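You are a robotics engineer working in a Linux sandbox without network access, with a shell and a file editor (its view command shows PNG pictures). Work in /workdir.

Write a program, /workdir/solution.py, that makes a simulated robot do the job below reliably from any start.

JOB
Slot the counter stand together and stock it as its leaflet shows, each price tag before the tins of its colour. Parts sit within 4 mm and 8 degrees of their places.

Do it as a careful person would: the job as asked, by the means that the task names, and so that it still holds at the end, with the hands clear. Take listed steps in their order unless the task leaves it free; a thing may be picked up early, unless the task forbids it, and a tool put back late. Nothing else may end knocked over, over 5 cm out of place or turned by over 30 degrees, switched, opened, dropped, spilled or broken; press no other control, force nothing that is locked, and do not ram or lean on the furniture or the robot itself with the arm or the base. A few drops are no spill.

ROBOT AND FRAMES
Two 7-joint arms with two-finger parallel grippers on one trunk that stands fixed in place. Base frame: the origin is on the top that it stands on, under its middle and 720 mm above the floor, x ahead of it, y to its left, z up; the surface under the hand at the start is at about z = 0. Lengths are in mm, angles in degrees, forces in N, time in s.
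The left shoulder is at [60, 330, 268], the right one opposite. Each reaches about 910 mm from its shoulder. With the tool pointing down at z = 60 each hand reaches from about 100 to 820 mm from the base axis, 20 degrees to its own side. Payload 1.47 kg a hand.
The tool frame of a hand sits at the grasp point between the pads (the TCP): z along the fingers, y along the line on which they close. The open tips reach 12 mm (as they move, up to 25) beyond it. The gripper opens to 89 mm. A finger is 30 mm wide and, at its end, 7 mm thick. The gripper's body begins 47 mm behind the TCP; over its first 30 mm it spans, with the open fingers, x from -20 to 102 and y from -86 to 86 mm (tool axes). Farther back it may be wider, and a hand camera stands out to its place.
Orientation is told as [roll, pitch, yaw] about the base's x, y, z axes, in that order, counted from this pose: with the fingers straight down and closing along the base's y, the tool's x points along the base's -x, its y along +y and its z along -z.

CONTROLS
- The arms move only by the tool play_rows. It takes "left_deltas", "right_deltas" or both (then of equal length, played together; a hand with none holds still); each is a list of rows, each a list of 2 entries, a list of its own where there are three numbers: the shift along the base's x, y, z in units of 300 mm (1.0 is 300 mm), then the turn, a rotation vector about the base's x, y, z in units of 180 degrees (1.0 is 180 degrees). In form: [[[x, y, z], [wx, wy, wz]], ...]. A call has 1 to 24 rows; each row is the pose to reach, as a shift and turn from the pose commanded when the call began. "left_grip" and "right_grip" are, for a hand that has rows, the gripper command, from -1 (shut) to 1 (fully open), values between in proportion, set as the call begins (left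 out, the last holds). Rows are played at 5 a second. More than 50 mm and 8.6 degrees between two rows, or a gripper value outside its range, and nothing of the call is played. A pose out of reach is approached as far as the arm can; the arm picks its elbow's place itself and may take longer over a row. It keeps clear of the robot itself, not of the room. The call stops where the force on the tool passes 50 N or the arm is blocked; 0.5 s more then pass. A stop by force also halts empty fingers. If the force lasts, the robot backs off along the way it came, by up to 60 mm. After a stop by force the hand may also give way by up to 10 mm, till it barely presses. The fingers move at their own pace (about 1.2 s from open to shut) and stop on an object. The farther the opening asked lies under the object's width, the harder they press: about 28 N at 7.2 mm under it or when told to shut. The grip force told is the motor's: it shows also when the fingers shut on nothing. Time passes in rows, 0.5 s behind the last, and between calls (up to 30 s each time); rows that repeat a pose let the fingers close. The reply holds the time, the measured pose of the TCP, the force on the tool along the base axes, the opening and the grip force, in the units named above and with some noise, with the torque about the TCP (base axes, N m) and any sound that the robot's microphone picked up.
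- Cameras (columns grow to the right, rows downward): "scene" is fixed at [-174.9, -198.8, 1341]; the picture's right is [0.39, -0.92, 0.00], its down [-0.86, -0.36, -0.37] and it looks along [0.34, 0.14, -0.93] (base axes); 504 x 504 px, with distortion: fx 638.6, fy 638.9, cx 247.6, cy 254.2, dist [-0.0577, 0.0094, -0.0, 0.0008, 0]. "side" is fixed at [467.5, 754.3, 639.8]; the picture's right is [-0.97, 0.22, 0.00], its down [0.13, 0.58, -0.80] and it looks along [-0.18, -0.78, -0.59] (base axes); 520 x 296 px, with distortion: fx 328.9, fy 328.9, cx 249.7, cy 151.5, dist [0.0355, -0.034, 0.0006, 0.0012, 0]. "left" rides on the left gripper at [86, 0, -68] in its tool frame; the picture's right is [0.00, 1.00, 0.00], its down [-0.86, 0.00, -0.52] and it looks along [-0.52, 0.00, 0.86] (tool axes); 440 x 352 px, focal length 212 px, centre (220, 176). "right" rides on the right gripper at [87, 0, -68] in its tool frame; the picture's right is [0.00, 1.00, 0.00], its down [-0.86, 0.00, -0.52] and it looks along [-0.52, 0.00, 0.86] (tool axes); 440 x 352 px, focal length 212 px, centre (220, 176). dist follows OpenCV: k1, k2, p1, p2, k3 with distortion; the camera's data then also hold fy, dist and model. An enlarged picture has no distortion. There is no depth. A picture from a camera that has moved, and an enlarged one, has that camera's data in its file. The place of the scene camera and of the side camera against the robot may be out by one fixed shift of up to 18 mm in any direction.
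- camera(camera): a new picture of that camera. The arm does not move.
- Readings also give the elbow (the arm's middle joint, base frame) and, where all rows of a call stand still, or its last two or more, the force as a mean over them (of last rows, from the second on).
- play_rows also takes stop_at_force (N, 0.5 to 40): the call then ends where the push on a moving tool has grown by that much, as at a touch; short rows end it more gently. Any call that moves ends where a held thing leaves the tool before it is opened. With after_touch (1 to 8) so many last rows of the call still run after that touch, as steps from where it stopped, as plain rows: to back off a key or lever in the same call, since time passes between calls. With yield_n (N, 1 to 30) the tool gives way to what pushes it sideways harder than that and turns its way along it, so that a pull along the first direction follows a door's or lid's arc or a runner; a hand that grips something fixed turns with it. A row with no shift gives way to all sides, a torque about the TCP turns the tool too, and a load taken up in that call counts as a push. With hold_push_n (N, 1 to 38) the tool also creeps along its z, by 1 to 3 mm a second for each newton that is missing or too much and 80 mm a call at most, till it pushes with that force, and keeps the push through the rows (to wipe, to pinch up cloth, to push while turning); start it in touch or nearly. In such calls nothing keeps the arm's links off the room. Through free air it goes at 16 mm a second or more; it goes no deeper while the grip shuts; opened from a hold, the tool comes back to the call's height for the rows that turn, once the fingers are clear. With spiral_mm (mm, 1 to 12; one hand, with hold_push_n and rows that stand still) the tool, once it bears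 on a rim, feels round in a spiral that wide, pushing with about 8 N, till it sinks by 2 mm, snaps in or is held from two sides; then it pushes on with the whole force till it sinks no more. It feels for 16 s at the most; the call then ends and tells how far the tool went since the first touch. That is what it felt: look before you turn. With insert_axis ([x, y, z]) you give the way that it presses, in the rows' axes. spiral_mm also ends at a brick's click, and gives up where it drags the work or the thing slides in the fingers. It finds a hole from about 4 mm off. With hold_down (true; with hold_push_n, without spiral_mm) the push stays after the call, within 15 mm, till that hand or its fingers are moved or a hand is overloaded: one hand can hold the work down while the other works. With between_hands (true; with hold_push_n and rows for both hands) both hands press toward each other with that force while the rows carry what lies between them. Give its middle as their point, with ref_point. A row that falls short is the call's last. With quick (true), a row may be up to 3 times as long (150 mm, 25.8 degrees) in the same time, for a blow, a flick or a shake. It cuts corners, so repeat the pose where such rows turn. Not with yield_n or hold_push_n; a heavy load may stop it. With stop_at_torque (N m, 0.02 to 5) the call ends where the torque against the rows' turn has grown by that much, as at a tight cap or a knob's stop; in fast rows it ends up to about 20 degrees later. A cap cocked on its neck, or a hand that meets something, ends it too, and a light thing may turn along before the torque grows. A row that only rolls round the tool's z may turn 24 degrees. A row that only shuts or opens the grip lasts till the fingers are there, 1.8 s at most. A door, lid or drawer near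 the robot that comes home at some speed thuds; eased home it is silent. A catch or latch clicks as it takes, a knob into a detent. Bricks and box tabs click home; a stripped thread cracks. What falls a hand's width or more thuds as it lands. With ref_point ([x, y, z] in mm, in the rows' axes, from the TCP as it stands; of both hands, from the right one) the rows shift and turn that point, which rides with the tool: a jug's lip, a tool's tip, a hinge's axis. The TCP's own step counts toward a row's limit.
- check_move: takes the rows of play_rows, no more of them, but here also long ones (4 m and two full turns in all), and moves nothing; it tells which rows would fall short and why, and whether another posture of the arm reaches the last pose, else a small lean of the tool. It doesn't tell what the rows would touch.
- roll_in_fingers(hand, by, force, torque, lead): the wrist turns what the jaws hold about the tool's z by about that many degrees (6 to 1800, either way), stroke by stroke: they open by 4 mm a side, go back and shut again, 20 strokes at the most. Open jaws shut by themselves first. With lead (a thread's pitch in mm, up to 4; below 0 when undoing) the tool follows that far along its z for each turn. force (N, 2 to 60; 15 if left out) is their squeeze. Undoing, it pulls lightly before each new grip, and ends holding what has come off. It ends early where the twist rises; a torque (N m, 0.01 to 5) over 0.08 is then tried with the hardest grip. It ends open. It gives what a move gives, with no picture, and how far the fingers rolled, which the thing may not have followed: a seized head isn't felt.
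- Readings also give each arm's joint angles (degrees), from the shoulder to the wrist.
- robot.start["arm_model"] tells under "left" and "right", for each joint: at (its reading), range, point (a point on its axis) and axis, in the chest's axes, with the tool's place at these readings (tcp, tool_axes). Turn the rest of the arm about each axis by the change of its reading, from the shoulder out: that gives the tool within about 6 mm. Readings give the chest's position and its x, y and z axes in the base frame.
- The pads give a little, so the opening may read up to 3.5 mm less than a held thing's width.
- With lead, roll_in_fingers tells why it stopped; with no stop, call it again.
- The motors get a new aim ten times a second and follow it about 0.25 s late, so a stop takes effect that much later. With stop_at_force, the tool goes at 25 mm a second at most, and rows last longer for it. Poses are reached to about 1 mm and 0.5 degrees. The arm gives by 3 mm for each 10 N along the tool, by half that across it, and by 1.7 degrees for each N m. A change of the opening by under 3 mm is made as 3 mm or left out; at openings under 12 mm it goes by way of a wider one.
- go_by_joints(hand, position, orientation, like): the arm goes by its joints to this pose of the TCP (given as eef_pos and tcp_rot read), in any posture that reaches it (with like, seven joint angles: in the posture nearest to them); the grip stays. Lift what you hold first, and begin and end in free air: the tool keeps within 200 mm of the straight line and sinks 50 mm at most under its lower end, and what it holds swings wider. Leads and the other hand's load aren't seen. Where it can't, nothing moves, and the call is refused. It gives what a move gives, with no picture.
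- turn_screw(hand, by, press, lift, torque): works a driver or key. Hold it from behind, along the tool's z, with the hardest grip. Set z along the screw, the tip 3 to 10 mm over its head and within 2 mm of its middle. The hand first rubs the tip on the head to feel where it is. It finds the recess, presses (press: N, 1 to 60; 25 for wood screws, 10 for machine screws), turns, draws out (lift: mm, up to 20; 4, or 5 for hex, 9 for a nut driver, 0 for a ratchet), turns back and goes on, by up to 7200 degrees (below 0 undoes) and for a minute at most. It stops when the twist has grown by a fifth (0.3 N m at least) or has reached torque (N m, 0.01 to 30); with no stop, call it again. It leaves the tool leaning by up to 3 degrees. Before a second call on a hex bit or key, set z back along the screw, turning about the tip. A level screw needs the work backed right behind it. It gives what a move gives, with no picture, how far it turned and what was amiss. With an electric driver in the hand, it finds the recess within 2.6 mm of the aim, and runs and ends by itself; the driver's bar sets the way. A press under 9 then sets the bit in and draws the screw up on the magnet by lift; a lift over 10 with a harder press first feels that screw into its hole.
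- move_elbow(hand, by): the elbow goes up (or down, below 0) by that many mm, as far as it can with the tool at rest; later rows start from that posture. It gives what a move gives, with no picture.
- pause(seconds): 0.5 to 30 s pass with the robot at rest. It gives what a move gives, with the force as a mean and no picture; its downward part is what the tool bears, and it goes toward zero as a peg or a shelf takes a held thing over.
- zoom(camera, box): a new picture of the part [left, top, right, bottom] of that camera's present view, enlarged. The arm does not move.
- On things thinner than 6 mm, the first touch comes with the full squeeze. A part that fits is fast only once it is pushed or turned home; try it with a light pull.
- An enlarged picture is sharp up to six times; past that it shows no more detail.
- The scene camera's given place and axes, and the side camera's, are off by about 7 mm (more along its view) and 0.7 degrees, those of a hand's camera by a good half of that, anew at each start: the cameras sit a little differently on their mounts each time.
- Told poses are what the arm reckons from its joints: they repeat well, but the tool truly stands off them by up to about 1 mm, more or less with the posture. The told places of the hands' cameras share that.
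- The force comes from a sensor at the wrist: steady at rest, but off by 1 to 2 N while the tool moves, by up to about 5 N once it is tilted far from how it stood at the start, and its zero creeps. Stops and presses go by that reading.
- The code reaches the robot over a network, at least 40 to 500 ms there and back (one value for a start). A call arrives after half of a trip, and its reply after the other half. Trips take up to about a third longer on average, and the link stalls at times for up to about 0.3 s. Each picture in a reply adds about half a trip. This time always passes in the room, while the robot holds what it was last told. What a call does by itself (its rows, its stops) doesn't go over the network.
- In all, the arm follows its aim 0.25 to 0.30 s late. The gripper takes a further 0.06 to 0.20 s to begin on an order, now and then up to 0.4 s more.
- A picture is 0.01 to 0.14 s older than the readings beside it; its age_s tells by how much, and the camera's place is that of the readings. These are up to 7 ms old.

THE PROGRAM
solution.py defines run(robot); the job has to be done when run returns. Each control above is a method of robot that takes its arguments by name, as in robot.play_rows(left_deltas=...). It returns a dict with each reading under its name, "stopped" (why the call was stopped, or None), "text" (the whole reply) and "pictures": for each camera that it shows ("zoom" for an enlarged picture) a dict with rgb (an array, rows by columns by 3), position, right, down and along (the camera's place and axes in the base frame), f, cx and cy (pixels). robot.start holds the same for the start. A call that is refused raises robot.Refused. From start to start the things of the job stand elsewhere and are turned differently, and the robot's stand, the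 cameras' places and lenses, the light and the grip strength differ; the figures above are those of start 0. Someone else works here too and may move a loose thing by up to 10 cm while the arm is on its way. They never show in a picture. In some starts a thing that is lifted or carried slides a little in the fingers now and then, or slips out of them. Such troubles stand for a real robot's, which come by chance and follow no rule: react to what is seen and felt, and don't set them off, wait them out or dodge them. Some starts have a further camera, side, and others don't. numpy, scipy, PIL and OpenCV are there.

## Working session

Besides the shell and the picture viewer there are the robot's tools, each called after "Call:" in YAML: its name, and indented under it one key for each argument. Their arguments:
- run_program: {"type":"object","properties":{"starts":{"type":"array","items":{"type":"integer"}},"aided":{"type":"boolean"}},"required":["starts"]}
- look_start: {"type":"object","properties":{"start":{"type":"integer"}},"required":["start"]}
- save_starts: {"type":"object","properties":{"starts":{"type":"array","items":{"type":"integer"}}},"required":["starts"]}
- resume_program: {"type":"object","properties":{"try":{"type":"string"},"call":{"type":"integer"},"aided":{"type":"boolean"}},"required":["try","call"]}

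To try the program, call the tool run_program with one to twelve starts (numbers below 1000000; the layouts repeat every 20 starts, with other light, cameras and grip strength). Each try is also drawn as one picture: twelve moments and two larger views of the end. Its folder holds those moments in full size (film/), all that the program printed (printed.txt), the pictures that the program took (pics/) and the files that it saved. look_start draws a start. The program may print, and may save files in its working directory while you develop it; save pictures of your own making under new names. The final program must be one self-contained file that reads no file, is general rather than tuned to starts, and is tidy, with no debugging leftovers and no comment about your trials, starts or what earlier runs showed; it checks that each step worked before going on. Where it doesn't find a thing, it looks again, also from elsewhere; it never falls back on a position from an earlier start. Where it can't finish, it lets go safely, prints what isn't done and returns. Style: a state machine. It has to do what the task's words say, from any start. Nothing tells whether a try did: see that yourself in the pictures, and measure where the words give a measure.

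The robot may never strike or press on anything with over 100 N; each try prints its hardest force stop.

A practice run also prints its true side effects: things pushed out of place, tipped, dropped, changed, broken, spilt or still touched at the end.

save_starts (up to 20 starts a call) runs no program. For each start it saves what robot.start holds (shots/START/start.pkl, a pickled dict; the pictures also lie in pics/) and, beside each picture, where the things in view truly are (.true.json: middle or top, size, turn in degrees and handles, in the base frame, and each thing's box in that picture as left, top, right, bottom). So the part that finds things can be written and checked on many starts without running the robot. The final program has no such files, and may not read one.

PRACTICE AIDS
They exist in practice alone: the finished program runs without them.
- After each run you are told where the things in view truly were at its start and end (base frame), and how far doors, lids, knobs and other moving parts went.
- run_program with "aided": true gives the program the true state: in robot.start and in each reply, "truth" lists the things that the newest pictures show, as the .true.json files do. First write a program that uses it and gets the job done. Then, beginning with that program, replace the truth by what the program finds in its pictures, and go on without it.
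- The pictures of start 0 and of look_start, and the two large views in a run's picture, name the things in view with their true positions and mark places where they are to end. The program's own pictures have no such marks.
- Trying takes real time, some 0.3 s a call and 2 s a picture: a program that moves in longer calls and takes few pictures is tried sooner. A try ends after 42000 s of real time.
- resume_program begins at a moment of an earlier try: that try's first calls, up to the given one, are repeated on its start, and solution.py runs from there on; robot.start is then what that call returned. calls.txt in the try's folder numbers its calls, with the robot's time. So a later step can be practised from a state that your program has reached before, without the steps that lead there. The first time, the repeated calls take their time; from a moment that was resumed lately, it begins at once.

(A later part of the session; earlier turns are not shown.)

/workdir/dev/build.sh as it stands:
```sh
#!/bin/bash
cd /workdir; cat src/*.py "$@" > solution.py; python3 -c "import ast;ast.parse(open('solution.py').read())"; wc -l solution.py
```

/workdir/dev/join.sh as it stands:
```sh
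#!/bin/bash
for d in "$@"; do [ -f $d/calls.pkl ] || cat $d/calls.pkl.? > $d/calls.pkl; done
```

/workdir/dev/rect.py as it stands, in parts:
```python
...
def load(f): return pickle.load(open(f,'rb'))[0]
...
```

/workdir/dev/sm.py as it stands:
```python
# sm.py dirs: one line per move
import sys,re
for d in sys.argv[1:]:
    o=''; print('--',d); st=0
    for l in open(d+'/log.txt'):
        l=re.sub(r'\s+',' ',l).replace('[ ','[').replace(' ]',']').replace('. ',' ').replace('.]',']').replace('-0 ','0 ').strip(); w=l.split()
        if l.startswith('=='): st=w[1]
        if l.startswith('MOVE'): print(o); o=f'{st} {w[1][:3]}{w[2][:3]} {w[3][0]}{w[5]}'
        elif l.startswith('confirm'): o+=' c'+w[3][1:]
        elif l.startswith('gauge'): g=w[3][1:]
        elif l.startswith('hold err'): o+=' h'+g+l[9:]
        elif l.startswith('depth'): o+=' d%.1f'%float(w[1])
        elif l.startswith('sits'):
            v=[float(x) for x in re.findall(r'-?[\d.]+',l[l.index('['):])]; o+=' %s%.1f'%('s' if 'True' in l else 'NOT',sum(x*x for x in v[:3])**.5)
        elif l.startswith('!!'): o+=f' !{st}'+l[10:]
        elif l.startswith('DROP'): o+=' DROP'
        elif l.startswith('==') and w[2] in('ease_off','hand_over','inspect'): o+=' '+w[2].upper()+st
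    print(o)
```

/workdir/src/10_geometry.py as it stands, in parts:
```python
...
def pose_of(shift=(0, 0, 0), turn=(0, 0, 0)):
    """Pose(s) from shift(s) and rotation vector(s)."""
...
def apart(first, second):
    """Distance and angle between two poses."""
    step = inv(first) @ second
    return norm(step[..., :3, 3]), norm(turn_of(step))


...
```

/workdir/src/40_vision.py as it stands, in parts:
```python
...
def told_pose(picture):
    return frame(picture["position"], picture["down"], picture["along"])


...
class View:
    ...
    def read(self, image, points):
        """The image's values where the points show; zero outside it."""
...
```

```bash
cd /workdir; cat src/50_arm.py; cat dev/hook.py dev/rv.py dev/mk.py
```

```text
# -------------------------------------------------------------------- arms

class Setback(Exception):
    """A step did not work; the state machine looks again and tries anew."""


class Unseen(Setback):
    """Something could not be brought into view."""


def ball_gaps(middles, radii, others, other_radii):
    """Least gap, for each set of balls in middles (n, k, 3), to the other balls."""
    squares = ((middles**2).sum(-1)[..., None] + (others**2).sum(-1)[..., None, :]
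               - 2 * middles @ np.swapaxes(others, -1, -2))
    return (np.sqrt(np.maximum(squares, 0)) - radii[:, None] - other_radii).min((-1, -2))


def room_for(middles, radii, bodies, within=40):
    """Least gap, up to `within`, from each set of balls (n, k, 3) to the bodies."""
    room = np.full(len(middles), float(within))
    reach = within + np.max(radii)
    low, high = middles.min(1) - reach, middles.max(1) + reach
    for body in bodies:
        corners = body.corners
        near = ((low < corners.max(0)) & (high > corners.min(0))).all(-1) & (room > -5)
        if near.any():
            room[near] = np.minimum(room[near], (body.distance(middles[near], reach) - radii).min(-1))
    return room


def hand_room(tools, gap, bodies, within=40):
    """Least gap from the gripper, at each tool pose, to the bodies and the table."""
    middles, radii = gripper_balls(round(gap))
    middles = apply(tools, middles)
    return np.minimum(room_for(middles, radii, bodies, within), (middles[..., 2] - radii).min(-1))


def hand_balls(tools, gap):
    """A few large balls round the gripper."""
    balls = np.array([(0, 14, 0, 26), (0, -14, 0, 26), (0, 36, -48, 28), (0, -36, -48, 28),
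                      (0, 0, -105, 54), (88, 0, -80, 24)], float)
    balls[:, 1] += np.sign(balls[:, 1]) * max(gap - 50, 0) * 0.6
    return apply(tools, balls[:, :3]), balls[:, 3]


def cheapest_way(costs, free, most_trials=150):
    """The stops from 0 to 1 on the cheapest way whose legs are all free, or None."""
    free = lru_cache(maxsize=None)(free)
    for _ in range(most_trials):
        before, way = dijkstra(costs, indices=0, return_predecessors=True)[1], [1]
        while way[0] > 0:
            way.insert(0, before[way[0]])
        if way[0] < 0:
            break
        legs = list(zip(way[:-1], way[1:]))
        blocked = next((leg for leg in legs[-1:] + legs if not free(*leg)), None)
        if blocked is None:
            return way
        costs[blocked] = np.inf
    return None


class Balls:
    """An arm's links as they stand in a camera's way."""

    def __init__(self, middles, radii):
        self.middles, self.radii = middles, radii

    def hides(self, eye, points, grown):
        rays, middles = unit(points - eye), self.middles - eye
        nearest = np.clip(rays @ middles.T, 0, norm(points - eye)[:, None])[..., None] * rays[:, None]
        return (norm(nearest - middles) < self.radii + grown).any(-1)


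class Arm:
    """One arm: its readings, its clearance in the model, and its moves."""

    TRAVEL_ROOM, LEAST_ROOM = 25, 12
    CARRIAGES = ((-45, 105, 120), (-38, 120, 98), (-12, 92, 100))  # lean, bend and nod to swing round with
    RESTS = ([(swing, -45, 0, 105, 0, 120) for swing in (-35, 0)]
             + [(swing, -15, 0, 70, 0, 125) for swing in (-10, -35, -65, -95, -125)])

    def __init__(self, cell, hand):
        self.cell, self.hand = cell, hand
        self.load, self.hold = None, None  # the part in the fingers and its pose in the tool frame
        self.sore_spots = []  # tool poses at which something went wrong
        self.target = self.tool  # the pose last commanded, from which rows count
        self.trail = []  # the postures by which the arm last came

    def reading(self, name):
        return np.array(self.cell.readings[f"{self.hand}_{name}"], float)

    @property
    def other(self):
        return next(arm for arm in self.cell.arms.values() if arm is not self)

    @property
    def tool(self):
        turn = Rotation.from_euler("xyz", self.reading("tcp_rot"), degrees=True)
        return pose_of(self.reading("eef_pos"), turn.as_rotvec(degrees=True)) @ DOWN

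    @property
    def joints(self):
        return self.reading("joint angles")

    @property
    def gap(self):
        return float(np.clip(self.reading("finger_gap"), 0, FULL_GAP))

    @property
    def force(self):
        return self.reading("ft_force")

    def screens(self):
        """The parts of this arm that may hide something."""
        return [Balls(*arm_balls(self.hand, self.joints))] + [
            Body("gripper", shape, pose=self.tool) for shape in (fingers(round(self.gap)), HOUSING)]

    # clearance

    def balls(self, joints):
        """Balls round the whole arm, from its column to its load."""
        tools = link_poses(self.hand, joints)[-1]
        sets = [arm_balls(self.hand, joints), hand_balls(tools, self.gap)]
        if self.load is not None:
            spots = grid(*(span(half - 14, 30) if half > 25 else [0] for half in self.load.shape.high))
            sets.append((apply(tools @ self.hold, spots), np.full(len(spots), 22)))
        middles, radii = zip(*sets)
        return np.concatenate(middles, -2), np.concatenate(radii)

    def elbow_room(self, joints, other_joints, count=None):
        """Least gap, in each posture, to the other arm in the given one, or to so many of its first balls."""
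        middles, radii = self.other.balls(other_joints)
        return ball_gaps(*self.balls(joints), middles[:count], radii[:count]) - SELF_MARGIN

    def link_room(self, joints, bodies):
        """Least gap, in each posture, from the links to the bodies and from the hand to its own column."""
        middles, radii = self.balls(joints)
        column, links = len(LINK_BALLS[0] + LINK_BALLS[1]), sum(map(len, LINK_BALLS.values()))
        return np.minimum(room_for(middles[:, column:links], radii[column:links], bodies),
                          ball_gaps(middles[:, links:], radii[links:], middles[:, :column], radii[:column]))

    def room(self, joints, alone=False):
        """Least gap, in each posture, from the arm and its load to all else; if `alone`, the other arm gives way."""
        tools, bodies = link_poses(self.hand, joints)[-1], self.cell.obstacles()
        room = np.minimum(self.link_room(joints, bodies), hand_room(tools, self.gap, bodies))
        room = np.minimum(room, self.elbow_room(joints, self.other.joints, len(LINK_BALLS[0]) if alone else None))
        if self.load is not None:
            points = apply(tools @ self.hold, self.load.shape.feelers[::2])
            room = np.minimum(room, np.minimum(room_for(points, 0, bodies), points[..., 2].min(-1)))
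        return room

    # routes

    def stretch(self, start, end):
        """Postures, some 20 mm or 4 degrees of the tool apart, on the straight way in joint space."""
        tools = link_poses(self.hand, np.linspace(start, end, 11))[-1]
        shift, turn = apart(tools[:-1], tools[1:])
        return np.linspace(start, end, int(np.maximum(shift / 20, turn / 4).sum()) + 3)

    def stops_between(self, ends, scattered):
        """The two end postures, then others through which a way between them may lead."""
        stops = [*ends, *self.trail]
        for joints in ends:
            raised = posture(self.hand, moved(link_poses(self.hand, joints)[-1], np.outer((50, 110, 180, 260), Z)))
            stops += [stop for stop in raised if np.abs(stop - joints).max() < 70]
        for swing, roll in (*ends[:, ::6], *grid([42], np.linspace(*ends[:, 6], 3))):
            stops += [(swing, lean, 0, bend, 0, nod, roll) for lean, bend, nod in self.CARRIAGES]
        more = CHANCE.choice(stops, scattered) + CHANCE.normal(0, (18, 12, 0, 14, 20, 20, 35), (scattered, 7))
        return np.vstack([stops, more[in_range(more)]])

    def route(self, goal, alone=False):
        """Postures that lead from here to the goal posture with room all round, or None."""
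        ends = np.array([self.joints, goal])
        end_tools, end_room = link_poses(self.hand, ends)[-1], self.room(ends, alone)

        def roomy(joints, wanted):
            """Whether each posture has the wanted room, or near an end about as much as there is."""
            shift, turn = (values.reshape(2, -1) for values in apart(
                np.repeat(end_tools, len(joints), 0), np.tile(link_poses(self.hand, joints)[-1], (2, 1, 1))))
            need = np.minimum(0.7 * end_room, end_room - 2)[:, None] + 0.003 * wanted * (shift + 2 * turn)
            return self.room(joints, alone) >= np.minimum(need.min(0), wanted)

        def free(start, end, wanted):
            joints = self.stretch(start, end)
            return all(roomy(joints[first::3], wanted).all() for first in (1, 2, 0))

        for wanted, scattered in ((self.TRAVEL_ROOM, 0), (self.TRAVEL_ROOM, 60), (self.LEAST_ROOM, 90)):
            stops = self.stops_between(ends, scattered)
            stops = np.vstack([ends, stops[2:][roomy(stops[2:], wanted)]])
            costs = np.abs((stops[:, None] - stops) * [1.6, 1.4, 1, 1.4, 1, 1, 1])
            costs = costs.max(-1) + 0.2 * costs.sum(-1) + 15 + 0.004 * bool(scattered) * costs.max(-1) ** 2
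            if self.load is not None:
                costs += 0.3 * link_poses(self.hand, stops)[-1][:, 2, 3]
            way = cheapest_way(costs, lambda first, second: free(stops[first], stops[second], wanted))
            if way:
                return stops[way]
        return None

    # moves by the joints

    def arrived(self, tool, reply, slack=8):
        there = not reply["stopped"] and apart(self.tool, tool)[0] < slack
        self.target = tool if there else self.tool
        return there

    def follow(self, way):
        if way is None:
            raise Setback(f"the {self.hand} arm has no free way")
        self.trail = way
        for start, end in zip(way[:-1], way[1:]):
            for joints in strides(start, end, careful=self.cell.whim > 0):
                tool = link_poses(self.hand, joints)[-1]
                turn = Rotation.from_matrix((tool @ DOWN)[:3, :3]).as_euler("xyz", degrees=True)
                reply = self.cell.call("go_by_joints", hand=self.hand, position=tool[:3, 3].tolist(),
                                       orientation=turn.tolist(), like=joints.tolist())
                if not self.arrived(tool, reply) or np.abs(self.joints - joints).max() > 40:
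                    raise Setback(f"the {self.hand} arm did not keep to its way")

    def travel(self, goal, *later):
        """Go through free air to a posture; the other arm makes way, also for the later ones."""
        needed = np.array([goal, *later])
        if np.isnan(needed).any():
            raise Setback(f"a pose is out of the {self.hand} arm's reach")
        way = self.route(goal) if self.elbow_room(needed, self.other.joints).min() > self.TRAVEL_ROOM else None
        if way is None:
            way = self.route(goal, alone=True)
            if way is not None:
                self.other.make_way(np.vstack([needed, *map(self.stretch, way[:-1], way[1:])]))
                way = self.route(goal)
        self.follow(way)

    def rests(self):
        """Drawn-in postures beside the work, with the wrist's roll as it is."""
        return np.array([(*rest, np.clip(self.joints[6], -140, 140)) for rest in self.RESTS])

    def make_way(self, postures):
        """Go to a rest that leaves room for these postures of the other arm."""
        rests = sorted(self.rests(), key=lambda rest: -min(self.other.elbow_room(postures, rest).min(), 60))
        if np.abs(rests[0] - self.joints).max() > 5:
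            self.follow(next((way for way in map(self.route, rests) if way is not None), None))

    def park(self):
        self.make_way(self.other.joints[None])

    def draw_in(self):
        """Bring the hand up and back to its own column, through the space that the arm fills."""
        out = self.tool[:3, 3] - shoulder(self.hand)
        swing = SENSE[self.hand] * np.degrees(np.arctan2(out[1], out[0]))
        self.follow(np.array([self.joints, [swing, *self.rests()[0, 1:]]]))

    # moves of the tool

    def play(self, tools, gap=None, **options):
        """Go through the tool poses, a row each; True if the move was stopped."""
        if gap is not None:
            options[f"{self.hand}_grip"] = float(np.clip(2 * gap / FULL_GAP - 1, -1, 1))
        for first in range(0, len(tools), 22):
            some, here = tools[first:first + 22], self.target
            rows = np.stack([(some - here)[:, :3, 3] / 300, turn_of(some @ inv(here)) / 180], 1)
            reply = self.cell.call("play_rows", **{f"{self.hand}_deltas": rows.tolist()}, **options)
            if not self.arrived(some[-1], reply, 8 + 0.5 * options.get("stop_at_force", 0)):
                return True
        return False

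    def glide(self, tool, step=30, **options):
        """Go straight to the tool pose, `step` mm a row; True if the move was stopped."""
        here = self.target
        shift, turn = tool[:3, 3] - here[:3, 3], turn_of(inv(here) @ tool)
        count = int(max(norm(shift) / step, norm(turn) / min(7.5, step))) + 1
        parts = np.arange(1, count + 1)[:, None] / count
        return self.play(moved(here @ pose_of(turn=parts * turn), parts * shift), **options)

    def feel_to(self, tool, step=5, force=6):
        """Go straight to the tool pose, slowly; something in the way is a setback."""
        if self.glide(tool, step, stop_at_force=force):
            raise Setback(f"the {self.hand} hand met something")

    def set_gap(self, gap):
        if abs(gap - self.gap) > 1:
            self.play(self.target[None], gap)

    def rise(self):
        """Lift the hand straight out of any tight place."""
        tools = moved(self.tool, np.outer(np.arange(0, 260, 20), way_up(self.tool)))
        joints = posture(self.hand, tools)
        joints[0] = self.joints
        tools, joints = tools[~np.isnan(joints[:, 0])], joints[~np.isnan(joints[:, 0])]
        free = np.minimum(self.room(joints, alone=True), self.TRAVEL_ROOM).argmax()
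        if free:
            with suppress(Setback):
                self.glide(tools[free], 10)



# ---- development hook
import pickle as _pk, time as _tm, traceback as _tb
_LOG=[]
def note(*a):
    _LOG.append(' '.join(np.array2string(np.asarray(x),precision=1,suppress_small=True,max_line_width=300) if isinstance(x,np.ndarray) else (f'{x:.2f}' if isinstance(x,float) else str(x)) for x in a))
    if _ECHO: print(_LOG[-1])
_ECHO=False
def support(views, body, bodies):
    """What shares of the body's edges and of its skin the views bear out, and what share they see."""
    edges = np.concatenate([view.match(body, bodies, 0.8)[2] for view in views])
    skin = apply(body.pose, body.shape.skin)
    colour = np.concatenate([view.read(view.likeness(body.colour), skin[view.sees(skin, bodies, body)])
                             for view in views])
    return edges.sum() / max(len(edges), 1), colour.sum() / max(len(colour), 1), len(edges) / len(body.shape.dots)


def _six(p): return np.r_[p[:3,3],Rotation.from_matrix(p[:3,:3]).as_euler('xyz',degrees=True)]
def _pack(r):
    r=dict(r); r['pictures']={k:{**p,'rgb':cv2.imencode('.png',np.asarray(p['rgb']))[1]} for k,p in (r.get('pictures') or {}).items()}; return r
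class _Rec:
    def __init__(s,robot): s._r=robot; s.start=robot.start; s.Refused=robot.Refused; s.calls=[('start',{},_pack(robot.start))]
    def __getattr__(s,name):
        def f(**kw):
            try: r=getattr(s._r,name)(**kw)
            except s.Refused as e: s.calls.append((name,kw,str(e))); note('#',len(s.calls)-1,name,'REFUSED',e); raise
            s.calls.append((name,kw,_pack(r)))
            h=kw.get('hand') or ('left' if 'left_deltas' in kw else 'right' if 'right_deltas' in kw else None)
            if name=='zoom': note('#',len(s.calls)-1,'zoom',kw['camera'],int(r['pictures']['zoom']['f']))
            if h and name!='check_move':
                j=np.array(r[h+'_joint angles'])
                note('#',len(s.calls)-1,name[:4],h[0],'t',r['time_s'],np.array(r[h+'_eef_pos']),np.array(r[h+'_tcp_rot']),'F',np.array(r[h+'_ft_force']),'gap',r[h+'_finger_gap'],j.round().astype(int),('OFF %d'%np.abs(j-kw['like']).max() if 'like' in kw and np.abs(j-kw['like']).max()>4 else ''),(r['stopped'] or '')[:60],*[l for l in r['text'].split('\n') if 'sound' in l or 'heard' in l])
            return r
        return f
_search=search
def search(views,body,*a,**k):
    t=_tm.process_time(); m=_search(views,body,*a,**k); note('search',body.name,len(views),'merit',float(m),_six(body.pose),np.array(support(views,body,[*{*a[0],body}]))*100,'cpu',_tm.process_time()-t); return m
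_rpv=read_plan_view
def read_plan_view(v,l,*a):
    r=_rpv(v,l,*a); note('plan view',r[0],float(r[1]),_six(l.pose)); return r
_CELL=[]; _STATES=[]
_ci=Cell.__init__
def _init(s,robot): _ci(s,robot); _CELL.append(s)
Cell.__init__=_init
def snap(label):
    c=_CELL[-1]; _STATES.append((label,len(getattr(c.robot,'calls',[])),{n:(k.pose,k.cast) for n,k in c.cameras.items()},[(b.name,None if b.own_pose is None else b.pose,b.base is not None) for b in c.bodies]))
def _wrap_state(name):
    f=getattr(Job,name)
    def g(s):
        snap(name); _keep(s,name); m=s.move; note('==',len(_STATES)-1,name,'t',s.cell.readings['time_s'],m.part.name if m and name not in('choose','inspect') else '')
        try: r=f(s)
        except Setback as e: note('!! SETBACK',e); raise
        m=s.move
        if name=='choose' and r is State.REACH: note('MOVE',m.part.name,m.arm.hand,'cost',int(m.cost),_six(m.part.pose),'->',m.seat.name if m.seat else _six(m.goal),'grip',_six(m.grip@DOWN))
        if name=='aim': note('hold err',_six(m.grip@m.arm.hold))
        if name in('press','set_down'): note('depth',float((m.part.pose-m.goal)[2,3]))
        return r
    setattr(Job,name,g)
for _s in State:
    if _s.value: _wrap_state(_s.value)
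_gauge=Layout.gauge
def _gauge2(s,v,part,*a): r=_gauge(s,v,part,*a); note('  gauge',part.name,float(r),len(v)); return r
Layout.gauge=_gauge2
_sits=Job.sits
def _sits2(s,part,seat): r=_sits(s,part,seat); (r or __import__('sys')._getframe(2).f_code.co_name!='<genexpr>') and note('sits',part.name,r,_six(inv(s.layout.foot.pose@seat.pose)@part.pose)); return r
Job.sits=_sits2
_climb=climb
def climb(views,body,bodies,*a):
    import sys
    p=body.pose; m=_climb(views,body,bodies,*a); who=sys._getframe(1).f_code.co_name
    if who not in('search','gauge'): note(' ',who+'0'*(who=='gauge'),body.name,float(m),_six(inv(p)@body.pose),(np.array(support(views,body,bodies))*100).astype(int))
    return m
import io as _io
_NAMED={k:v for k,v in list(globals().items()) if isinstance(v,Shape) or (isinstance(v,type) and v.__module__==Job.__module__)}
_NAMED.update({'CROSS'+k:v for k,v in CROSS.items()}); _NAMED.update({'State.'+k.name:k for k in State})
_IDS={id(v):k for k,v in _NAMED.items()}
def _plain(x,memo):
    if id(x) in _IDS: return ('N',_IDS[id(x)])
    if isinstance(x,(list,tuple,set)): return ('L',type(x),[_plain(y,memo) for y in x])
    if isinstance(x,dict): return ('D',[(_plain(k,memo),_plain(v,memo)) for k,v in x.items() if not(isinstance(k,str) and k=='pictures')])
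    if id(type(x)) in _IDS:
        if id(x) not in memo:
            memo[id(x)]=None
            memo[id(x)]=(_IDS[id(type(x))],{k:_plain(v,memo) for k,v in vars(x).items() if k not in('robot','overview','rgb','maps','edge_maps','crests','chroma','brightness','slopes','screens')})
        return ('O',id(x))
    return ('V',x)
def _keep(job,name):
    memo={}; top=_plain(job,memo); _JOBS.append((name,_BASE+len(job.cell.robot.calls)-1,_pk.dumps((top,memo))))
def _revive(blob,robot):
    top,memo=_pk.loads(blob); objs={k:object.__new__(_NAMED[v[0]]) for k,v in memo.items()}
    def f(x): return _NAMED[x[1]] if x[0]=='N' else x[1](map(f,x[2])) if x[0]=='L' else {f(k):f(v) for k,v in x[1]} if x[0]=='D' else objs[x[1]] if x[0]=='O' else x[1]
    for k,v in memo.items(): vars(objs[k]).update({a:f(b) for a,b in v[1].items()})
    job=f(top); job.cell.robot=robot; job.cell.whim=getattr(job.cell,'whim',0); job.layout and setattr(job.layout,'overview',[]); _CELL.append(job.cell); return job
_JOBS=[]; _BASE=0; _RESUME=None; _DROPS={}; _STOP=None; _MORE=1
class _Halt(BaseException): pass
_carry=Job.carry
def _carry2(s):
    """_DROPS: name -> list of shares of the way at which the fingers open"""
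    m=s.move; arm=m.arm
    if _DROPS and m.seat:
        share=_DROPS.pop(0)
        if isinstance(share,tuple):
            tools=pose_of(share[:3])@yaws(share[3]+span(180,10)[np.argsort(np.abs(span(180,10)))])@pose_of(turn=share[4:7])@DOWN; J=posture(arm.hand,tools); J=J[~np.isnan(J[:,0])]
            arm.travel(J[arm.room(J,True)>15][0]); note('DROP',m.part.name,_six(m.part.pose)); arm.set_gap(m.width+20); arm.set_gap(0); raise Setback('dropped')
        if share is not None:
            follow=Arm.follow
            def part_way(a,way):
                if a is not arm: return follow(a,way)
                t=share*(len(way)-1); k=min(int(t),len(way)-2); follow(a,np.vstack([way[:k+1],way[k]+(t-k)*(way[k+1]-way[k])]))
                note('DROP',m.part.name,_six(m.part.pose)); a.set_gap(m.width+12); a.set_gap(0); raise Setback('dropped')
            Arm.follow=part_way
            try: s.hover(m.goal,inv(arm.hold))
            finally: Arm.follow=follow
    return _carry(s)
Job.carry=_carry2
_choose=Job.choose
def _choose2(s):
    if _STOP is not None and sum(x.part is not None for x in s.seats)>=_STOP: snap('choose'); _keep(s,'choose'); raise _Halt
    return _choose(s)
Job.choose=_choose2
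def run(robot):
    rec=_Rec(robot)
    try:
        if _RESUME:
            j,code=_RESUME[min(_RESUME,key=lambda t:abs(t-robot.start['time_s']))]; exec(code+f';_BASE={j[1]}',globals()); job=_revive(j[2],rec)
            if _MORE: globals()['_STOP']=sum(x.part is not None for x in job.seats)+_MORE
            job.setbacks=0; job.run(State(j[0]))
        else: Job(rec).run()
    except _Halt: pass
    except Exception: note(_tb.format_exc()); print(_tb.format_exc()[-700:])
    finally:
        import resource; note('rss',resource.getrusage(0).ru_maxrss//1000,'cpu',int(_tm.process_time()))
        snap('end'); _pk.dump(_STATES,open('states.pkl','wb')); _pk.dump(_JOBS,open('jobs.pkl','wb'))
        open('log.txt','w').write('\n'.join(_LOG)+'\n'); b=_pk.dumps(rec.calls)
        for k in range(0,len(b),35000000): open('calls.pkl'+('.%d'%(k//35000000))*(len(b)>35000000),'wb').write(b[k:k+35000000])
# revive(dir,state) -> job, views of that run by (local) call number; uses the hook's notes
exec(open('/workdir/dev/lib.py').read()); exec(open('/workdir/dev/hook.py').read()); _ECHO=True; six=_six
def unpack(r):
    r=dict(r); r['pictures']={k:{**p,'rgb':cv2.imdecode(p['rgb'],-1)} for k,p in r['pictures'].items()}; return r
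def revive(d,state):
    job=_revive(pickle.load(open(d+'/jobs.pkl','rb'))[state][2],None); cell=job.cell; at=dict(cell.readings); V={}; st=None
    for i,(name,kw,r) in enumerate(pickle.load(open(d+'/calls.pkl','rb'))):
        if isinstance(r,str): continue
        cell.readings.update(r)
        if name!='zoom': st=None; continue
        if st is None or st.camera.name!=kw['camera']: st=cell.station(kw['camera'])
        V[i]=(st,r)
    class Lazy(dict):
        def __getitem__(s,k):
            v=dict.__getitem__(s,k)
            if isinstance(v,tuple): v=s[k]=View(v[0],unpack(v[1])['pictures']['zoom'])
            return v
    cell.readings=at; return job,cell,job.layout,Lazy(V)
def show(views,shown,bodies,w=520,n=3,crop=None): stack([overlay(v,shown,bodies,w,crop=crop) for v in views],min(n,len(views)),'/workdir/my/m.png')
import re
def zooms(d,state):
    S=pickle.load(open(d+'/states.pkl','rb')); C=pickle.load(open(d+'/calls.pkl','rb'))
    return [i for i in range(S[state][1],S[state+1][1]) if C[i][0]=='zoom']
# mk.py [runs/dir:state[:python]]... [python statements...]: builds solution.py with the hook, optionally resuming saved jobs
import sys,pickle,subprocess
R={}; rest=[]
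for a in sys.argv[1:]:
    if not a.startswith('runs/'): rest.append(a); continue
    d,s,*code=a.split(':',2); j=pickle.load(open(d+'/jobs.pkl','rb'))[int(s)]
    t=float(open(d+'/calls.txt').read().split('\n')[j[1]-1].split()[1]); R[t]=(j,code[0] if code else 'pass'); print('resume',d[5:],j[0],'call',j[1],'t',t)
open('/tmp/hook_x.py','w').write(open('/workdir/dev/hook.py').read()+f'_RESUME={R!r}\nJob.MOST_SETBACKS={4 if R else 12}\n'+'\n'.join(rest)+'\n')
subprocess.run(['/workdir/dev/build.sh','/tmp/hook_x.py'])
```

```bash
cd /workdir; cat dev/lib.py | head -40; cat > /tmp/settle.py <<'E'
exec(open('/workdir/dev/lib.py').read())
import sys
for d in sys.argv[1:]:
    C=pickle.load(open(d+'/calls.pkl','rb'))
    rows=[]
    last={}
    def tool(r,h):
        turn=Rotation.from_euler('xyz',r[h+'_tcp_rot'],degrees=True); return pose_of(np.array(r[h+'_eef_pos']),turn.as_rotvec(degrees=True))
    # after each move of a hand, follow its pose through later calls that don't move it
    for i,(n,kw,r) in enumerate(C):
        if isinstance(r,str): continue
        h=kw.get('hand') or ('left' if 'left_deltas' in kw else 'right' if 'right_deltas' in kw else None)
        if not h: continue
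        seq=[]
        for n2,kw2,r2 in C[i+1:i+14]:
            h2=kw2.get('hand') or ('left' if 'left_deltas' in kw2 else 'right' if 'right_deltas' in kw2 else None)
            if h2==h: break
            if not isinstance(r2,str) and h+'_eef_pos' in r2: seq.append((r2['time_s']-r['time_s'],tool(r2,h),n2))
        if len(seq)>=3 and seq[-1][0]>3:
            fin=seq[-1][1]
            rows.append((n,[(0,*apart(tool(r,h),fin))]+[(t,*apart(p,fin)) for t,p,_ in seq[:-1]]))
    for kind in ('go_by_joints','play_rows'):
        A=np.array([x for n,s in rows if n==kind for x in s],float)
        for lo,hi in ((0,0.01),(0.01,0.4),(0.4,0.8),(0.8,1.3),(1.3,2),(2,4)):
            m=(A[:,0]>=lo)&(A[:,0]<hi)
            if m.any(): print(d[-3:],kind,lo,hi,m.sum(),A[m,1:].mean(0).round(2),A[m,1:].max(0).round(2))
    z=[r for n,kw,r in C if n=='zoom'][0]; print([k for k in z if k!='text'])
E
python3 /tmp/settle.py runs/038_start86 runs/038_start82
```

```text
import glob,pickle,sys,time,os
sys.path.insert(0,'/workdir/dev')
from rect import stack
for f in sorted(glob.glob('/workdir/src/*.py')): exec(compile(open(f).read(),f,'exec'))
np.set_printoptions(suppress=True,precision=2,linewidth=170)
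def six(p): return np.r_[p[:3,3],turn_of(p)]
def overlay(view,shown,bodies,w=800,gamma=.7,crop=None):
    im=(255*(np.clip(view.rgb,0,255)/255)**gamma).astype(np.uint8); o=np.zeros(2)
    if crop is not None:
        px=view.pixels(crop); lo=np.clip(px.min(0)-10,0,view.size-20).astype(int); hi=np.clip(px.max(0)+10,lo+20,view.size).astype(int); im=im[lo[1]:hi[1],lo[0]:hi[0]]; o=lo
    s=w/max(im.shape[:2]); im=cv2.resize(im,None,fx=s,fy=s,interpolation=cv2.INTER_CUBIC if s>1 else cv2.INTER_AREA)
    for b in shown:
        d,_,ok=view.match(b,bodies,0.8)
        for p,k in zip((view.pixels(apply(b.pose,d))-o+.5)*s-.5,ok): cv2.circle(im,tuple(int(v) for v in np.rint(p*8)),6,(0,255,0) if k else (255,0,255),-1,cv2.LINE_AA,3)
    return im
def tpose(t,z=None): return pose_of([*t['centre'][:2],t['centre'][2] if z is None else z],[0,0,t['yaw']])
import json
def support(views, body, bodies):
    """What shares of the body's edges and of its skin the views bear out, and what share they see."""
    edges = np.concatenate([view.match(body, bodies, 0.8)[2] for view in views])
    skin = apply(body.pose, body.shape.skin)
    colour = np.concatenate([view.read(view.likeness(body.colour), skin[view.sees(skin, bodies, body)])
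                             for view in views])
    return edges.sum() / max(len(edges), 1), colour.sum() / max(len(colour), 1), len(edges) / len(body.shape.dots)


def truth(k):
    T={}
    for f in sorted(glob.glob(f'/workdir/shots/{k if os.path.isdir("/workdir/shots/"+str(k)) else k%20}/pics/*.true.json')):
        j=json.load(open(f)); j=j if isinstance(j,list) else j.get('things',j)
        for t in j: T[(t['name'],tuple(t['centre']))]=t
    return list(T.values())
t86 go_by_joints 0 0.01 55 [0.41 0.16] [1.27 0.53]
t86 go_by_joints 0.8 1.3 1 [0.1 0.1] [0.1 0.1]
t86 go_by_joints 1.3 2 6 [0.09 0.02] [0.17 0.14]
t86 go_by_joints 2 4 28 [0.11 0.04] [0.41 0.1 ]
t86 play_rows 0 0.01 14 [0.19 0.05] [0.58 0.1 ]
t86 play_rows 1.3 2 1 [0.  0.1] [0.  0.1]
t86 play_rows 2 4 15 [0.09 0.03] [0.32 0.1 ]
['stopped', '2.33 times; it has an f, cx and cy of its own', 'pictures']
t82 go_by_joints 0 0.01 32 [0.38 0.13] [1.1 0.4]
t82 go_by_joints 0.8 1.3 4 [0.1  0.05] [0.17 0.1 ]
t82 go_by_joints 1.3 2 5 [0.18 0.05] [0.33 0.14]
t82 go_by_joints 2 4 32 [0.08 0.03] [0.28 0.1 ]
t82 play_rows 0 0.01 25 [0.29 0.05] [0.83 0.14]
t82 play_rows 0.8 1.3 3 [0.11 0.  ] [0.14 0.  ]
t82 play_rows 1.3 2 1 [0.1 0. ] [0.1 0. ]
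t82 play_rows 2 4 19 [0.12 0.01] [0.36 0.1 ]
['stopped', '2.26 times; it has an f, cx and cy of its own', 'pictures']
```

```bash
cd /workdir; cat > /tmp/settle2.py <<'E'
exec(open('/workdir/dev/lib.py').read())
import sys
for d in sys.argv[1:]:
    C=pickle.load(open(d+'/calls.pkl','rb'))
    groups=[];g=[]
    for i,(n,kw,r) in enumerate(C):
        if n=='zoom' and kw['camera']!='scene' and (not g or g[-1][0]==kw['camera']): g.append((kw['camera'],told_pose(r['pictures']['zoom']),r['pictures']['zoom'].get('age_s'),C[i-len(g)-1][0]))
        else:
            if len(g)>2: groups.append(g)
            g=[]
    for k in range(3):
        A=np.array([apart(g[k][1],g[-1][1]) for g in groups if len(g)>k+1],float)
        print(d[-3:],k,len(A),A.mean(0).round(3),A.max(0).round(3))
    print({k:v for k,v in [r for n,kw,r in C if n=='zoom' and kw['camera']!='scene'][0]['pictures']['zoom'].items() if k!='rgb'})
E
sed -i 's/precision=2/precision=3/' dev/lib.py; python3 /tmp/settle2.py runs/038_start86 runs/038_start82; sed -i 's/precision=3/precision=2/' dev/lib.py; cat src/65_seats.py; sed -n 1,174p src/20_models.py
```

```text
t86 0 39 [0.3   0.056] [0.906 0.105]
t86 1 39 [0.084 0.012] [0.245 0.037]
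t86 2 38 [0.035 0.004] [0.141 0.016]
{'position': array([ 284. , -163.7,  305.7]), 'right': array([-0.981, -0.195, -0.013]), 'down': array([-0.157,  0.749,  0.644]), 'along': array([-0.116,  0.634, -0.765]), 'f': 212.4, 'cx': 220.0, 'cy': 176.0, 'age_s': 0.031}
t82 0 18 [0.508 0.119] [1.315 0.294]
t82 1 18 [0.187 0.038] [0.9   0.125]
t82 2 18 [0.088 0.019] [0.224 0.075]
{'position': array([205.5, -95.2, 289.8]), 'right': array([-0.985,  0.141,  0.098]), 'down': array([0.169, 0.696, 0.698]), 'along': array([ 0.031,  0.704, -0.709]), 'f': 212.4, 'cx': 220.0, 'cy': 176.0, 'age_s': 0.045}
# ------------------------------------------------------------------- seats

@dataclass
class Seat:
    """A part's place in the stand, in the foot's frame."""
    name: str
    pose: np.ndarray
    way_in: np.ndarray  # offsets from the place, from just clear of the seat to past all that may catch
    pushes: tuple = (15, 24)  # the forces to try in pressing the part home
    part: Body = None
    tries: int = 0

    @property
    def lead(self):
        return self.way_in[0, 2]

    def way_from(self, height):
        """What is left of the way in, for a part at that height."""
        passed = max((self.way_in[:, 2] >= height).sum(), 1)
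        return [np.minimum(self.way_in[passed - 1], (np.inf, np.inf, height)), *self.way_in[passed:]]

    def poses(self, shape):
        """The part's poses in this seat that look alike, each with a cost for facing another way."""
        turns = span(180, 18)[1:] if shape is TIN else np.array([0] if shape is SIDE else [0, 180])
        return [(self.pose @ pose_of(turn=turn * Z), 0.06 * abs(turn)) for turn in turns]

    def watched_from(self, foot):
        """Directions from which a part in this seat shows its face."""
        turns = (-35, 0, 35, 145, 180, 215) if "board" in self.name else (-50, -25, 0, 25, 50)
        return [(foot.pose @ self.pose @ pose_of(turn=turn * Z))[:3, :3] @ (0, -1, 0.9) for turn in turns]


def seats_for(flavours):
    """The seats in the order of the leaflet's steps, for the flavours from left to right."""
    def straight(first_mouth, last_mouth):
        return np.outer((first_mouth + 4, last_mouth - 6), Z)

    side_z, groove, clip = PLATE_TOP + SIDE.high[2], GROOVE_TOP - PLATE_TOP, 2 * TAG_HALF[2] - TAG_BRIDGE
    seats = [Seat("side board", pose_of((x, 0, side_z), 90 * Z), straight(groove, groove))
             for x in (-GROOVE_X, GROOVE_X)]
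    for name in ("header", "middle", "front"):
        (y, floor), (height, depth) = SIDE_SLOTS[name], CROSS_BOARDS[name]
        top = side_z + floor - depth + height
        way_in = straight(side_rim(y + MOUTH_HALF) - floor + depth, side_rim(y) - floor)
        if name == "header":  # the sides rock until it holds them, so it straddles them behind their slots first
            way_in = np.array([way_in[0] + 4 * Y, (0, 4, depth - 6), (0, 0.5, depth - 11), way_in[1]])
        seats.append(Seat(f"{name} board", pose_of((0, y, top - height / 2)), way_in))
    columns = list(zip(flavours, (-RING_X, 0, RING_X)))
    seats += [Seat(f"{flavour} tag", pose_of((x, y, top + TAG_BRIDGE - TAG_HALF[2])), straight(clip, clip))
              for flavour, x in columns]
    ring = straight(RING_HEIGHT, RING_HEIGHT + 2)
    return seats + [Seat(f"{flavour} tin", pose_of((x, row, floor + TIN_HEIGHT / 2)), ring, (8, 16))
                    for row, floor in ((RING_Y, STEP_TOP), (-RING_Y, PLATE_TOP)) for flavour, x in columns]


# --------------------------------------------------------- shapes of things
# Loose parts have their origin in their middle, the other things under it.
# x runs along a thing, y from its front to its back, z upward.

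FLAVOURS = ("strawberry", "pandan", "vanilla")
PLATE_TOP, STEP_TOP, GROOVE_TOP, RING_HEIGHT = 12.0, 45.0, 26.0, 8.0
GROOVE_X, RING_X, RING_Y = 105.0, 62.0, 33.0
TIN_RADIUS, TIN_HEIGHT, TIN_BAND = 22.5, 95.0, 3.9  # its bottom and a band round that are bare metal
TAG_HALF, TAG_BRIDGE = np.array([22.0, 5.0, 13.5]), 5.0
RACK_TOP, RACK_PITCH, TRAY_TOP, RAIL_Y, RAIL_TOP = 8.0, 44.0, 4.0, -75.0, 34.0
SLOT_HALF, MOUTH_HALF, MOUTH_DEPTH = 2.9, 4.9, 3.5
SIDE_SLOTS = {"front": (-66, -23.5), "middle": (0, 3.5), "header": (66, 29)}  # x, z of the floor
SHEET = pose_of(2 * Z, 60 * X)
PLAN_VIEW, PLAN_SCALE = SHEET @ pose_of((100, 47, 0)), 0.392  # the leaflet's picture "from above"
CROSS_BOARDS = {"front": (40, 18), "middle": (47, 22), "header": (155, 38)}  # height, slot depth


def drawn_out(outline, half):
    """The edges of an outline in x and z that is drawn out along y."""
    closed = outline + outline[:1]
    return ([[(x, y, z) for x, z in closed] for y in (-half, half)]
            + [[(x, -half, z), (x, half, z)] for x, z in outline])


def slot(x, floor, rim):
    """The outline of a slot with a chamfered mouth; rim(x) is the board's edge."""
    inward = MOUTH_DEPTH * np.sign(floor - rim(x))
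    left, right = ([(x + side * MOUTH_HALF, rim(x + side * MOUTH_HALF)),
                    (x + side * SLOT_HALF, rim(x + side * SLOT_HALF) + inward),
                    (x + side * SLOT_HALF, floor)] for side in (-1, 1))
    return left + right[::-1]


def side_rim(x):
    return 23 + 0.425 * x


def side_board():
    outline = [(80, side_rim(80)), (80, -57), (-80, -57), (-80, side_rim(-80))]
    slots = [point for x, floor in SIDE_SLOTS.values() for point in slot(x, floor, side_rim)]
    return Shape([slab(outline, (-2.5, 2.5))], drawn_out(outline + slots, 2.5), step=3)


def cross_board(height, depth):
    half = height / 2
    outline = [(125, -half), (125, half), (-125, half), (-125, -half)]
    slots = [point for x in (-GROOVE_X, GROOVE_X) for point in slot(x, depth - half, lambda _: -half)]
    return Shape([slab(outline, (-2.5, 2.5))], drawn_out(outline + slots, 2.5), step=3)


def tag_shape():
    length, width, height = TAG_HALF
    outline = [(width, height), (-width, height)] + slot(0, height - TAG_BRIDGE, lambda _: -height)
    lines = [np.array(line)[:, [1, 0, 2]] for line in drawn_out(outline, length)]
    solids = [box((-length, length), (-width, width), (height - TAG_BRIDGE, height))]
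    solids += [box((-length, length), (side * SLOT_HALF, side * width), (-height, height))
               for side in (-1, 1)]
    return Shape(solids, lines, step=1.6)


class TinShape(Shape):
    def __init__(self):
        half = TIN_HEIGHT / 2
        super().__init__([Drum(TIN_RADIUS, -half, half)],
                         [circle(0, 0, z, TIN_RADIUS, 48) for z in (-half, TIN_BAND - half, half)], step=3)
        self.skin = self.skin[self.skin[:, 2] > TIN_BAND - half]

    def edges(self, eye):
        """Its rims, and the two lines where its wall turns away from the eye."""
        spread = np.arccos(min(TIN_RADIUS / max(norm(eye[:2]), 1e-6), 1))
        turns = np.arctan2(eye[1], eye[0]) + np.array([-spread, spread] if spread > 0.3 else [])
        dots, ways = dotted([[(TIN_RADIUS * np.cos(turn), TIN_RADIUS * np.sin(turn), z)
                              for z in (self.low[2], self.high[2])] for turn in turns], 4)
        return np.vstack([self.dots, dots]), np.vstack([self.ways, ways])


def foot_shape():
    blocks = [box((-124.8, 124.8), (-87.8, 87.8), (0.7, PLATE_TOP - 0.7)),
              box((-91.8, 91.8), (6.7, 60.6), (PLATE_TOP, STEP_TOP))]
    for x in (-GROOVE_X, GROOVE_X):
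        for side in (-1, 1):
            blocks += [box((x + side * 4.9, x + side * 6.9), (-80.8, 80.8), (PLATE_TOP, GROOVE_TOP)),
                       box((x - 6.9, x + 6.9), (side * 82.8, side * 85.8), (PLATE_TOP, GROOVE_TOP))]
    lines = [line for block in blocks for line in block.lines()]
    rings = []
    for x in (-RING_X, 0, RING_X):
        for y, floor in ((-RING_Y, PLATE_TOP), (RING_Y, STEP_TOP)):
            rings.append(Drum(26.7, floor, floor + RING_HEIGHT, x, y))
            lines += [circle(x, y, floor + RING_HEIGHT, 26.7), circle(x, y, floor + RING_HEIGHT, 25.3),
                      circle(x, y, floor, 26.7)]
    return Shape(blocks + rings, lines)


def rack_shape():
    plate = box((-128, 128), (-105, 105), (0, RACK_TOP))
    holders = [box((-60, 60), (row * RACK_PITCH - 7, row * RACK_PITCH + 7), (RACK_TOP, 26))
               for row in range(-2, 3)]
    return Shape([plate] + holders, plate.lines(), step=5)


def tray_shape():
    rail = box((-114, 114), (RAIL_Y - 2.5, RAIL_Y + 2.5), (TRAY_TOP, RAIL_TOP))
    solids, lines = [box((-119, 119), (-99, 99), (0, TRAY_TOP)), rail], rail.lines()
    for side in (-1, 1):
        solids += [box((side * 115, side * 120), (-100, 100), (2, 10)),
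                   box((-120, 120), (side * 95, side * 100), (2, 10))]
        for z in (2, 9):
            lines += [[(side * 120, -85, z), (side * 120, 85, z)],
                      [(-105, side * 100, z), (105, side * 100, z)]]
    return Shape(solids, lines, step=5)


def leaflet_shape():
    """A sloping sheet with ruled panels, from the middle of its lower edge."""
    lines = [apply(SHEET, [(-210, y, 0), (210, y, 0)]) for y in (94, 182, 270, 304)]
    lines += [apply(SHEET, [(x, 94, 0), (x, 270, 0)]) for x in (-200, -100, 0, 100, 200)]
    lines += [apply(PLAN_VIEW, PLAN_SCALE * grid((-125, 125), (-88, 88), [0])[[0, 1, 3, 2, 0]])]
    corners = np.vstack([apply(SHEET, grid((-210, 210), (0, 304), [0])), grid((-210, 210), [193], [0])])
    return Shape([Solid(corners)], lines, step=6)


FOOT, RACK, TRAY = foot_shape(), rack_shape(), tray_shape()
SIDE, TAG, TIN = side_board(), tag_shape(), TinShape()
CROSS = {name: cross_board(*size) for name, size in CROSS_BOARDS.items()}
LEAFLET, FOOT_BOX = leaflet_shape(), grid(*zip(FOOT.low, FOOT.high))
# Two stacked crates, from under their corner that is nearest to the stand, with the lower one's edges.
CRATES = Shape([Solid([(x, y, z) for x, front in ((-8, -10), (600, -45)) for y in (front, 400) for z in (0, 500)])],
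               [[(80, 42, 0), (330, 42, 0)], [(52, 70, 0), (52, 300, 0)],
                [(30, 0, 236), (300, 0, 236)], [(0, 30, 236), (0, 300, 236)]], step=20)
CARTON = Shape([box((425, 800), (-380, 0), (0, 460))])  # it stands beside the crates, in their frame
POLE = Shape([box((-95, 72), (-26, 26), (0, 145)), Drum(48, 0, 60),
              slab([(-65, 145), (-5, 145), (-115, 700), (-175, 700)], (-22, 22))])
HEAD = Shape([box((-200, 90), (-90, 90), (700, 1000))])
# Where low things and tall things may stand, as long as they haven't been seen.
LOW_ZONE = Shape([box((90, 900), (-900, 900), (0, 170))])
TALL_ZONE = Shape([box((390, 900), (-900, 900), (0, 280)), box((380, 900), (-900, -120), (0, 490)),
                   box((40, 900), (-900, -600), (0, 450))])


class Body:
    """A thing in the model; once built into the stand, it goes with its `base`, the foot."""

    def __init__(self, name, shape, colour=None, pose=None):
        self.name, self.shape, self.colour = name, shape, colour
        self.base, self.own_pose = None, pose

    @property
    def pose(self):
        return self.own_pose if self.base is None else self.base.pose @ self.own_pose

    @pose.setter
    def pose(self, pose):
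        self.own_pose = pose if self.base is None else inv(self.base.pose) @ pose

    def rest_on(self, base):
        pose, self.base = self.pose, base
        self.pose = pose

    @property
    def place(self):
        return self.pose[:3, 3]

    @property
    def corners(self):
        return apply(self.pose, self.shape.corners)

    def distance(self, points, within=60):
        return self.shape.distance(apply(inv(self.pose), points), within)

    def hides(self, eye, points, grown):
        back = inv(self.pose)
        return self.shape.hides(apply(back, eye), apply(back, points), grown)
```

```bash
cd /workdir; cat dev/s3.sh; ls runs/038_start86; cat dev/replay.py | head -30; grep -h "^sits" runs/038_start86/log.txt | head -40
```

```text
#!/bin/bash
# s3.sh [n]: a short account of the last runs
cd /workdir; D=$(ls -d runs/*|tail -${1:-3}); dev/join.sh $D >/dev/null 2>&1
python3 dev/sm.py $D | sed 's/\[[^]]*\]//g' | cut -c1-220 | paste -sd'|' | sed 's/|--/\n--/g' | tr -s ' '
calls.pkl
calls.pkl.0
calls.pkl.1
calls.txt
film
film.png
jobs.pkl
log.txt
pics
printed.txt
solution.py
states.pkl
# usage: replay.py runs/dir [extra.py ...]; replays the recorded replies through the current source
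exec(open('/workdir/dev/lib.py').read())
def unpack(r):
    r=dict(r); r['pictures']={k:{**p,'rgb':cv2.imdecode(p['rgb'],-1)} for k,p in r['pictures'].items()}; return r
class End(BaseException): pass
class Fake:
    class Refused(Exception): pass
    def __init__(s,d,stop=None): s.calls=pickle.load(open(d+'/calls.pkl','rb'))[:stop]; s.start=unpack(s.calls[0][2]); s.i=0
    def __getattr__(s,name):
        def f(**kw):
            s.i+=1
            if s.i>=len(s.calls): raise End('end of record')
            n,k,r=s.calls[s.i]
            if n!=name: raise End(f'call {s.i}: {name} but recorded {n}')
            if isinstance(r,str): raise s.Refused(r)
            return unpack(r)
        return f
def note(*a): pass
def _six(p): return np.r_[p[:3,3],Rotation.from_matrix(p[:3,:3]).as_euler('xyz',degrees=True)]
six=_six
def restore(d,state=-1):
    """cell and layout as at a saved state, and all views of the run by call number"""
    f=Fake(d); cell=Cell(f); lay=Layout(cell); label,n,cams,bodies=pickle.load(open(d+'/states.pkl','rb'))[state]; V={}; st=None
    for k,(p,c) in cams.items(): cell.cameras[k].pose,cell.cameras[k].cast=p,c
    at=dict(cell.readings)
    for i,(name,kw,r) in enumerate(f.calls):
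        if isinstance(r,str): continue
        cell.readings.update(r)
        if i<n: at=dict(cell.readings)
        if name!='zoom': st=None; continue
sits side board True [ 0.  -0.1 -0.3  0.1  0.  -0.2]
sits side board True [ 0.4 -0.6  1.1  0.3  0.6  0.1]
sits header board True [-0.9 -0.9  1.1 -0.3 -0.1  0.1]
sits middle board True [ 0.2 -0.5 -1.8 -0.5 -0.3  0. ]
sits front board True [-0.3 -0.4 -0.2 -0.7 -0.4  0. ]
sits strawberry tag True [ 0.2 -0.2 -0.1 -0.4 -0.1  0.1]
sits pandan tag True [ 0.8 -0.  -3.   0.  -0.5  0.3]
sits vanilla tag True [ 0.2  0.  -0.4  0.6 -0.4 -0.5]
sits strawberry tin True [ 0.6  0.7 -1.7  0.4 -0.   0.3]
sits side board True [-0.3 -0.5 -1.1  0.1  0.2 -0.3]
sits side board False [ 3.  -0.6  2.3  0.8  0.4 -0.1]
sits header board False [ 1.6  0.1  3.1  0.2 -0.4  0. ]
sits middle board False [ 1.   1.1  4.5 -0.6 -0.4 -0.1]
sits front board False [ 0.6  1.9  5.1 -0.6 -0.2  0.2]
sits strawberry tag False [ 1.4  1.9  4.9 -0.4  0.1  0.4]
sits pandan tag False [ 2.3  2.2  5.3 -0.3 -0.5  0.3]
sits vanilla tag False [-0.9  2.2  5.4 -0.5 -0.3  0. ]
sits strawberry tin True [-1.8  1.1 -1.5  0.2 -0.5  0.3]
sits side board True [ 0.1 -0.3  0.2  0.4  0.5 -0.2]
sits header board False [ 5.3 -0.5 -0.2 -0.6 -0.3 -0. ]
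sits header board True [ 1.6  1.2 -1.5  1.4 -0.2  0.3]
sits middle board True [ 0.2 -0.  -1.2 -0.7 -0.  -0.1]
sits side board True [-0.1 -0.6 -0.2  0.3  0.5 -0. ]
sits side board True [ 0.7 -1.2  2.6  0.6  0.7 -0.1]
sits header board False [ 1.2  1.   5.   0.2 -0.6  0.2]
sits middle board False [ 1.   1.4  3.9 -0.6  0.1  0.1]
sits strawberry tin False [-1.4  7.5 -0.6  0.2 -0.1  0.2]
sits header board True [ 0.2  1.6 -1.1  0.8  0.2  0. ]
sits middle board True [ 0.1  1.1  0.3 -0.5 -0.3 -0.1]
sits side board True [ 0.3 -0.3 -1.3 -0.1  0.4 -0.2]
sits side board True [ 0.7 -0.1 -0.8  0.2 -0.1 -0.4]
sits header board True [ 0.7  0.7 -0.  -0.4 -0.4  0. ]
sits middle board True [ 0.2  0.4 -0.3 -1.1 -0.3 -0.1]
sits side board True [ 0.1 -0.1 -1.2  0.1  0.6 -0.2]
sits side board True [ 0.6 -0.6  0.8  0.2  0.2 -0.4]
sits header board True [ 0.6  0.8  0.1 -0.5 -0.2  0.1]
sits middle board True [ 0.3  0.3 -0.2 -1.2 -0.2 -0. ]
sits side board True [-0.3 -0.2  0.6  0.2  0.6 -0.4]
sits side board True [ 0.6 -0.6  1.  -0.1  0.4 -0.4]
sits header board True [ 0.5  0.7  0.2 -0.5 -0.2  0.1]
```

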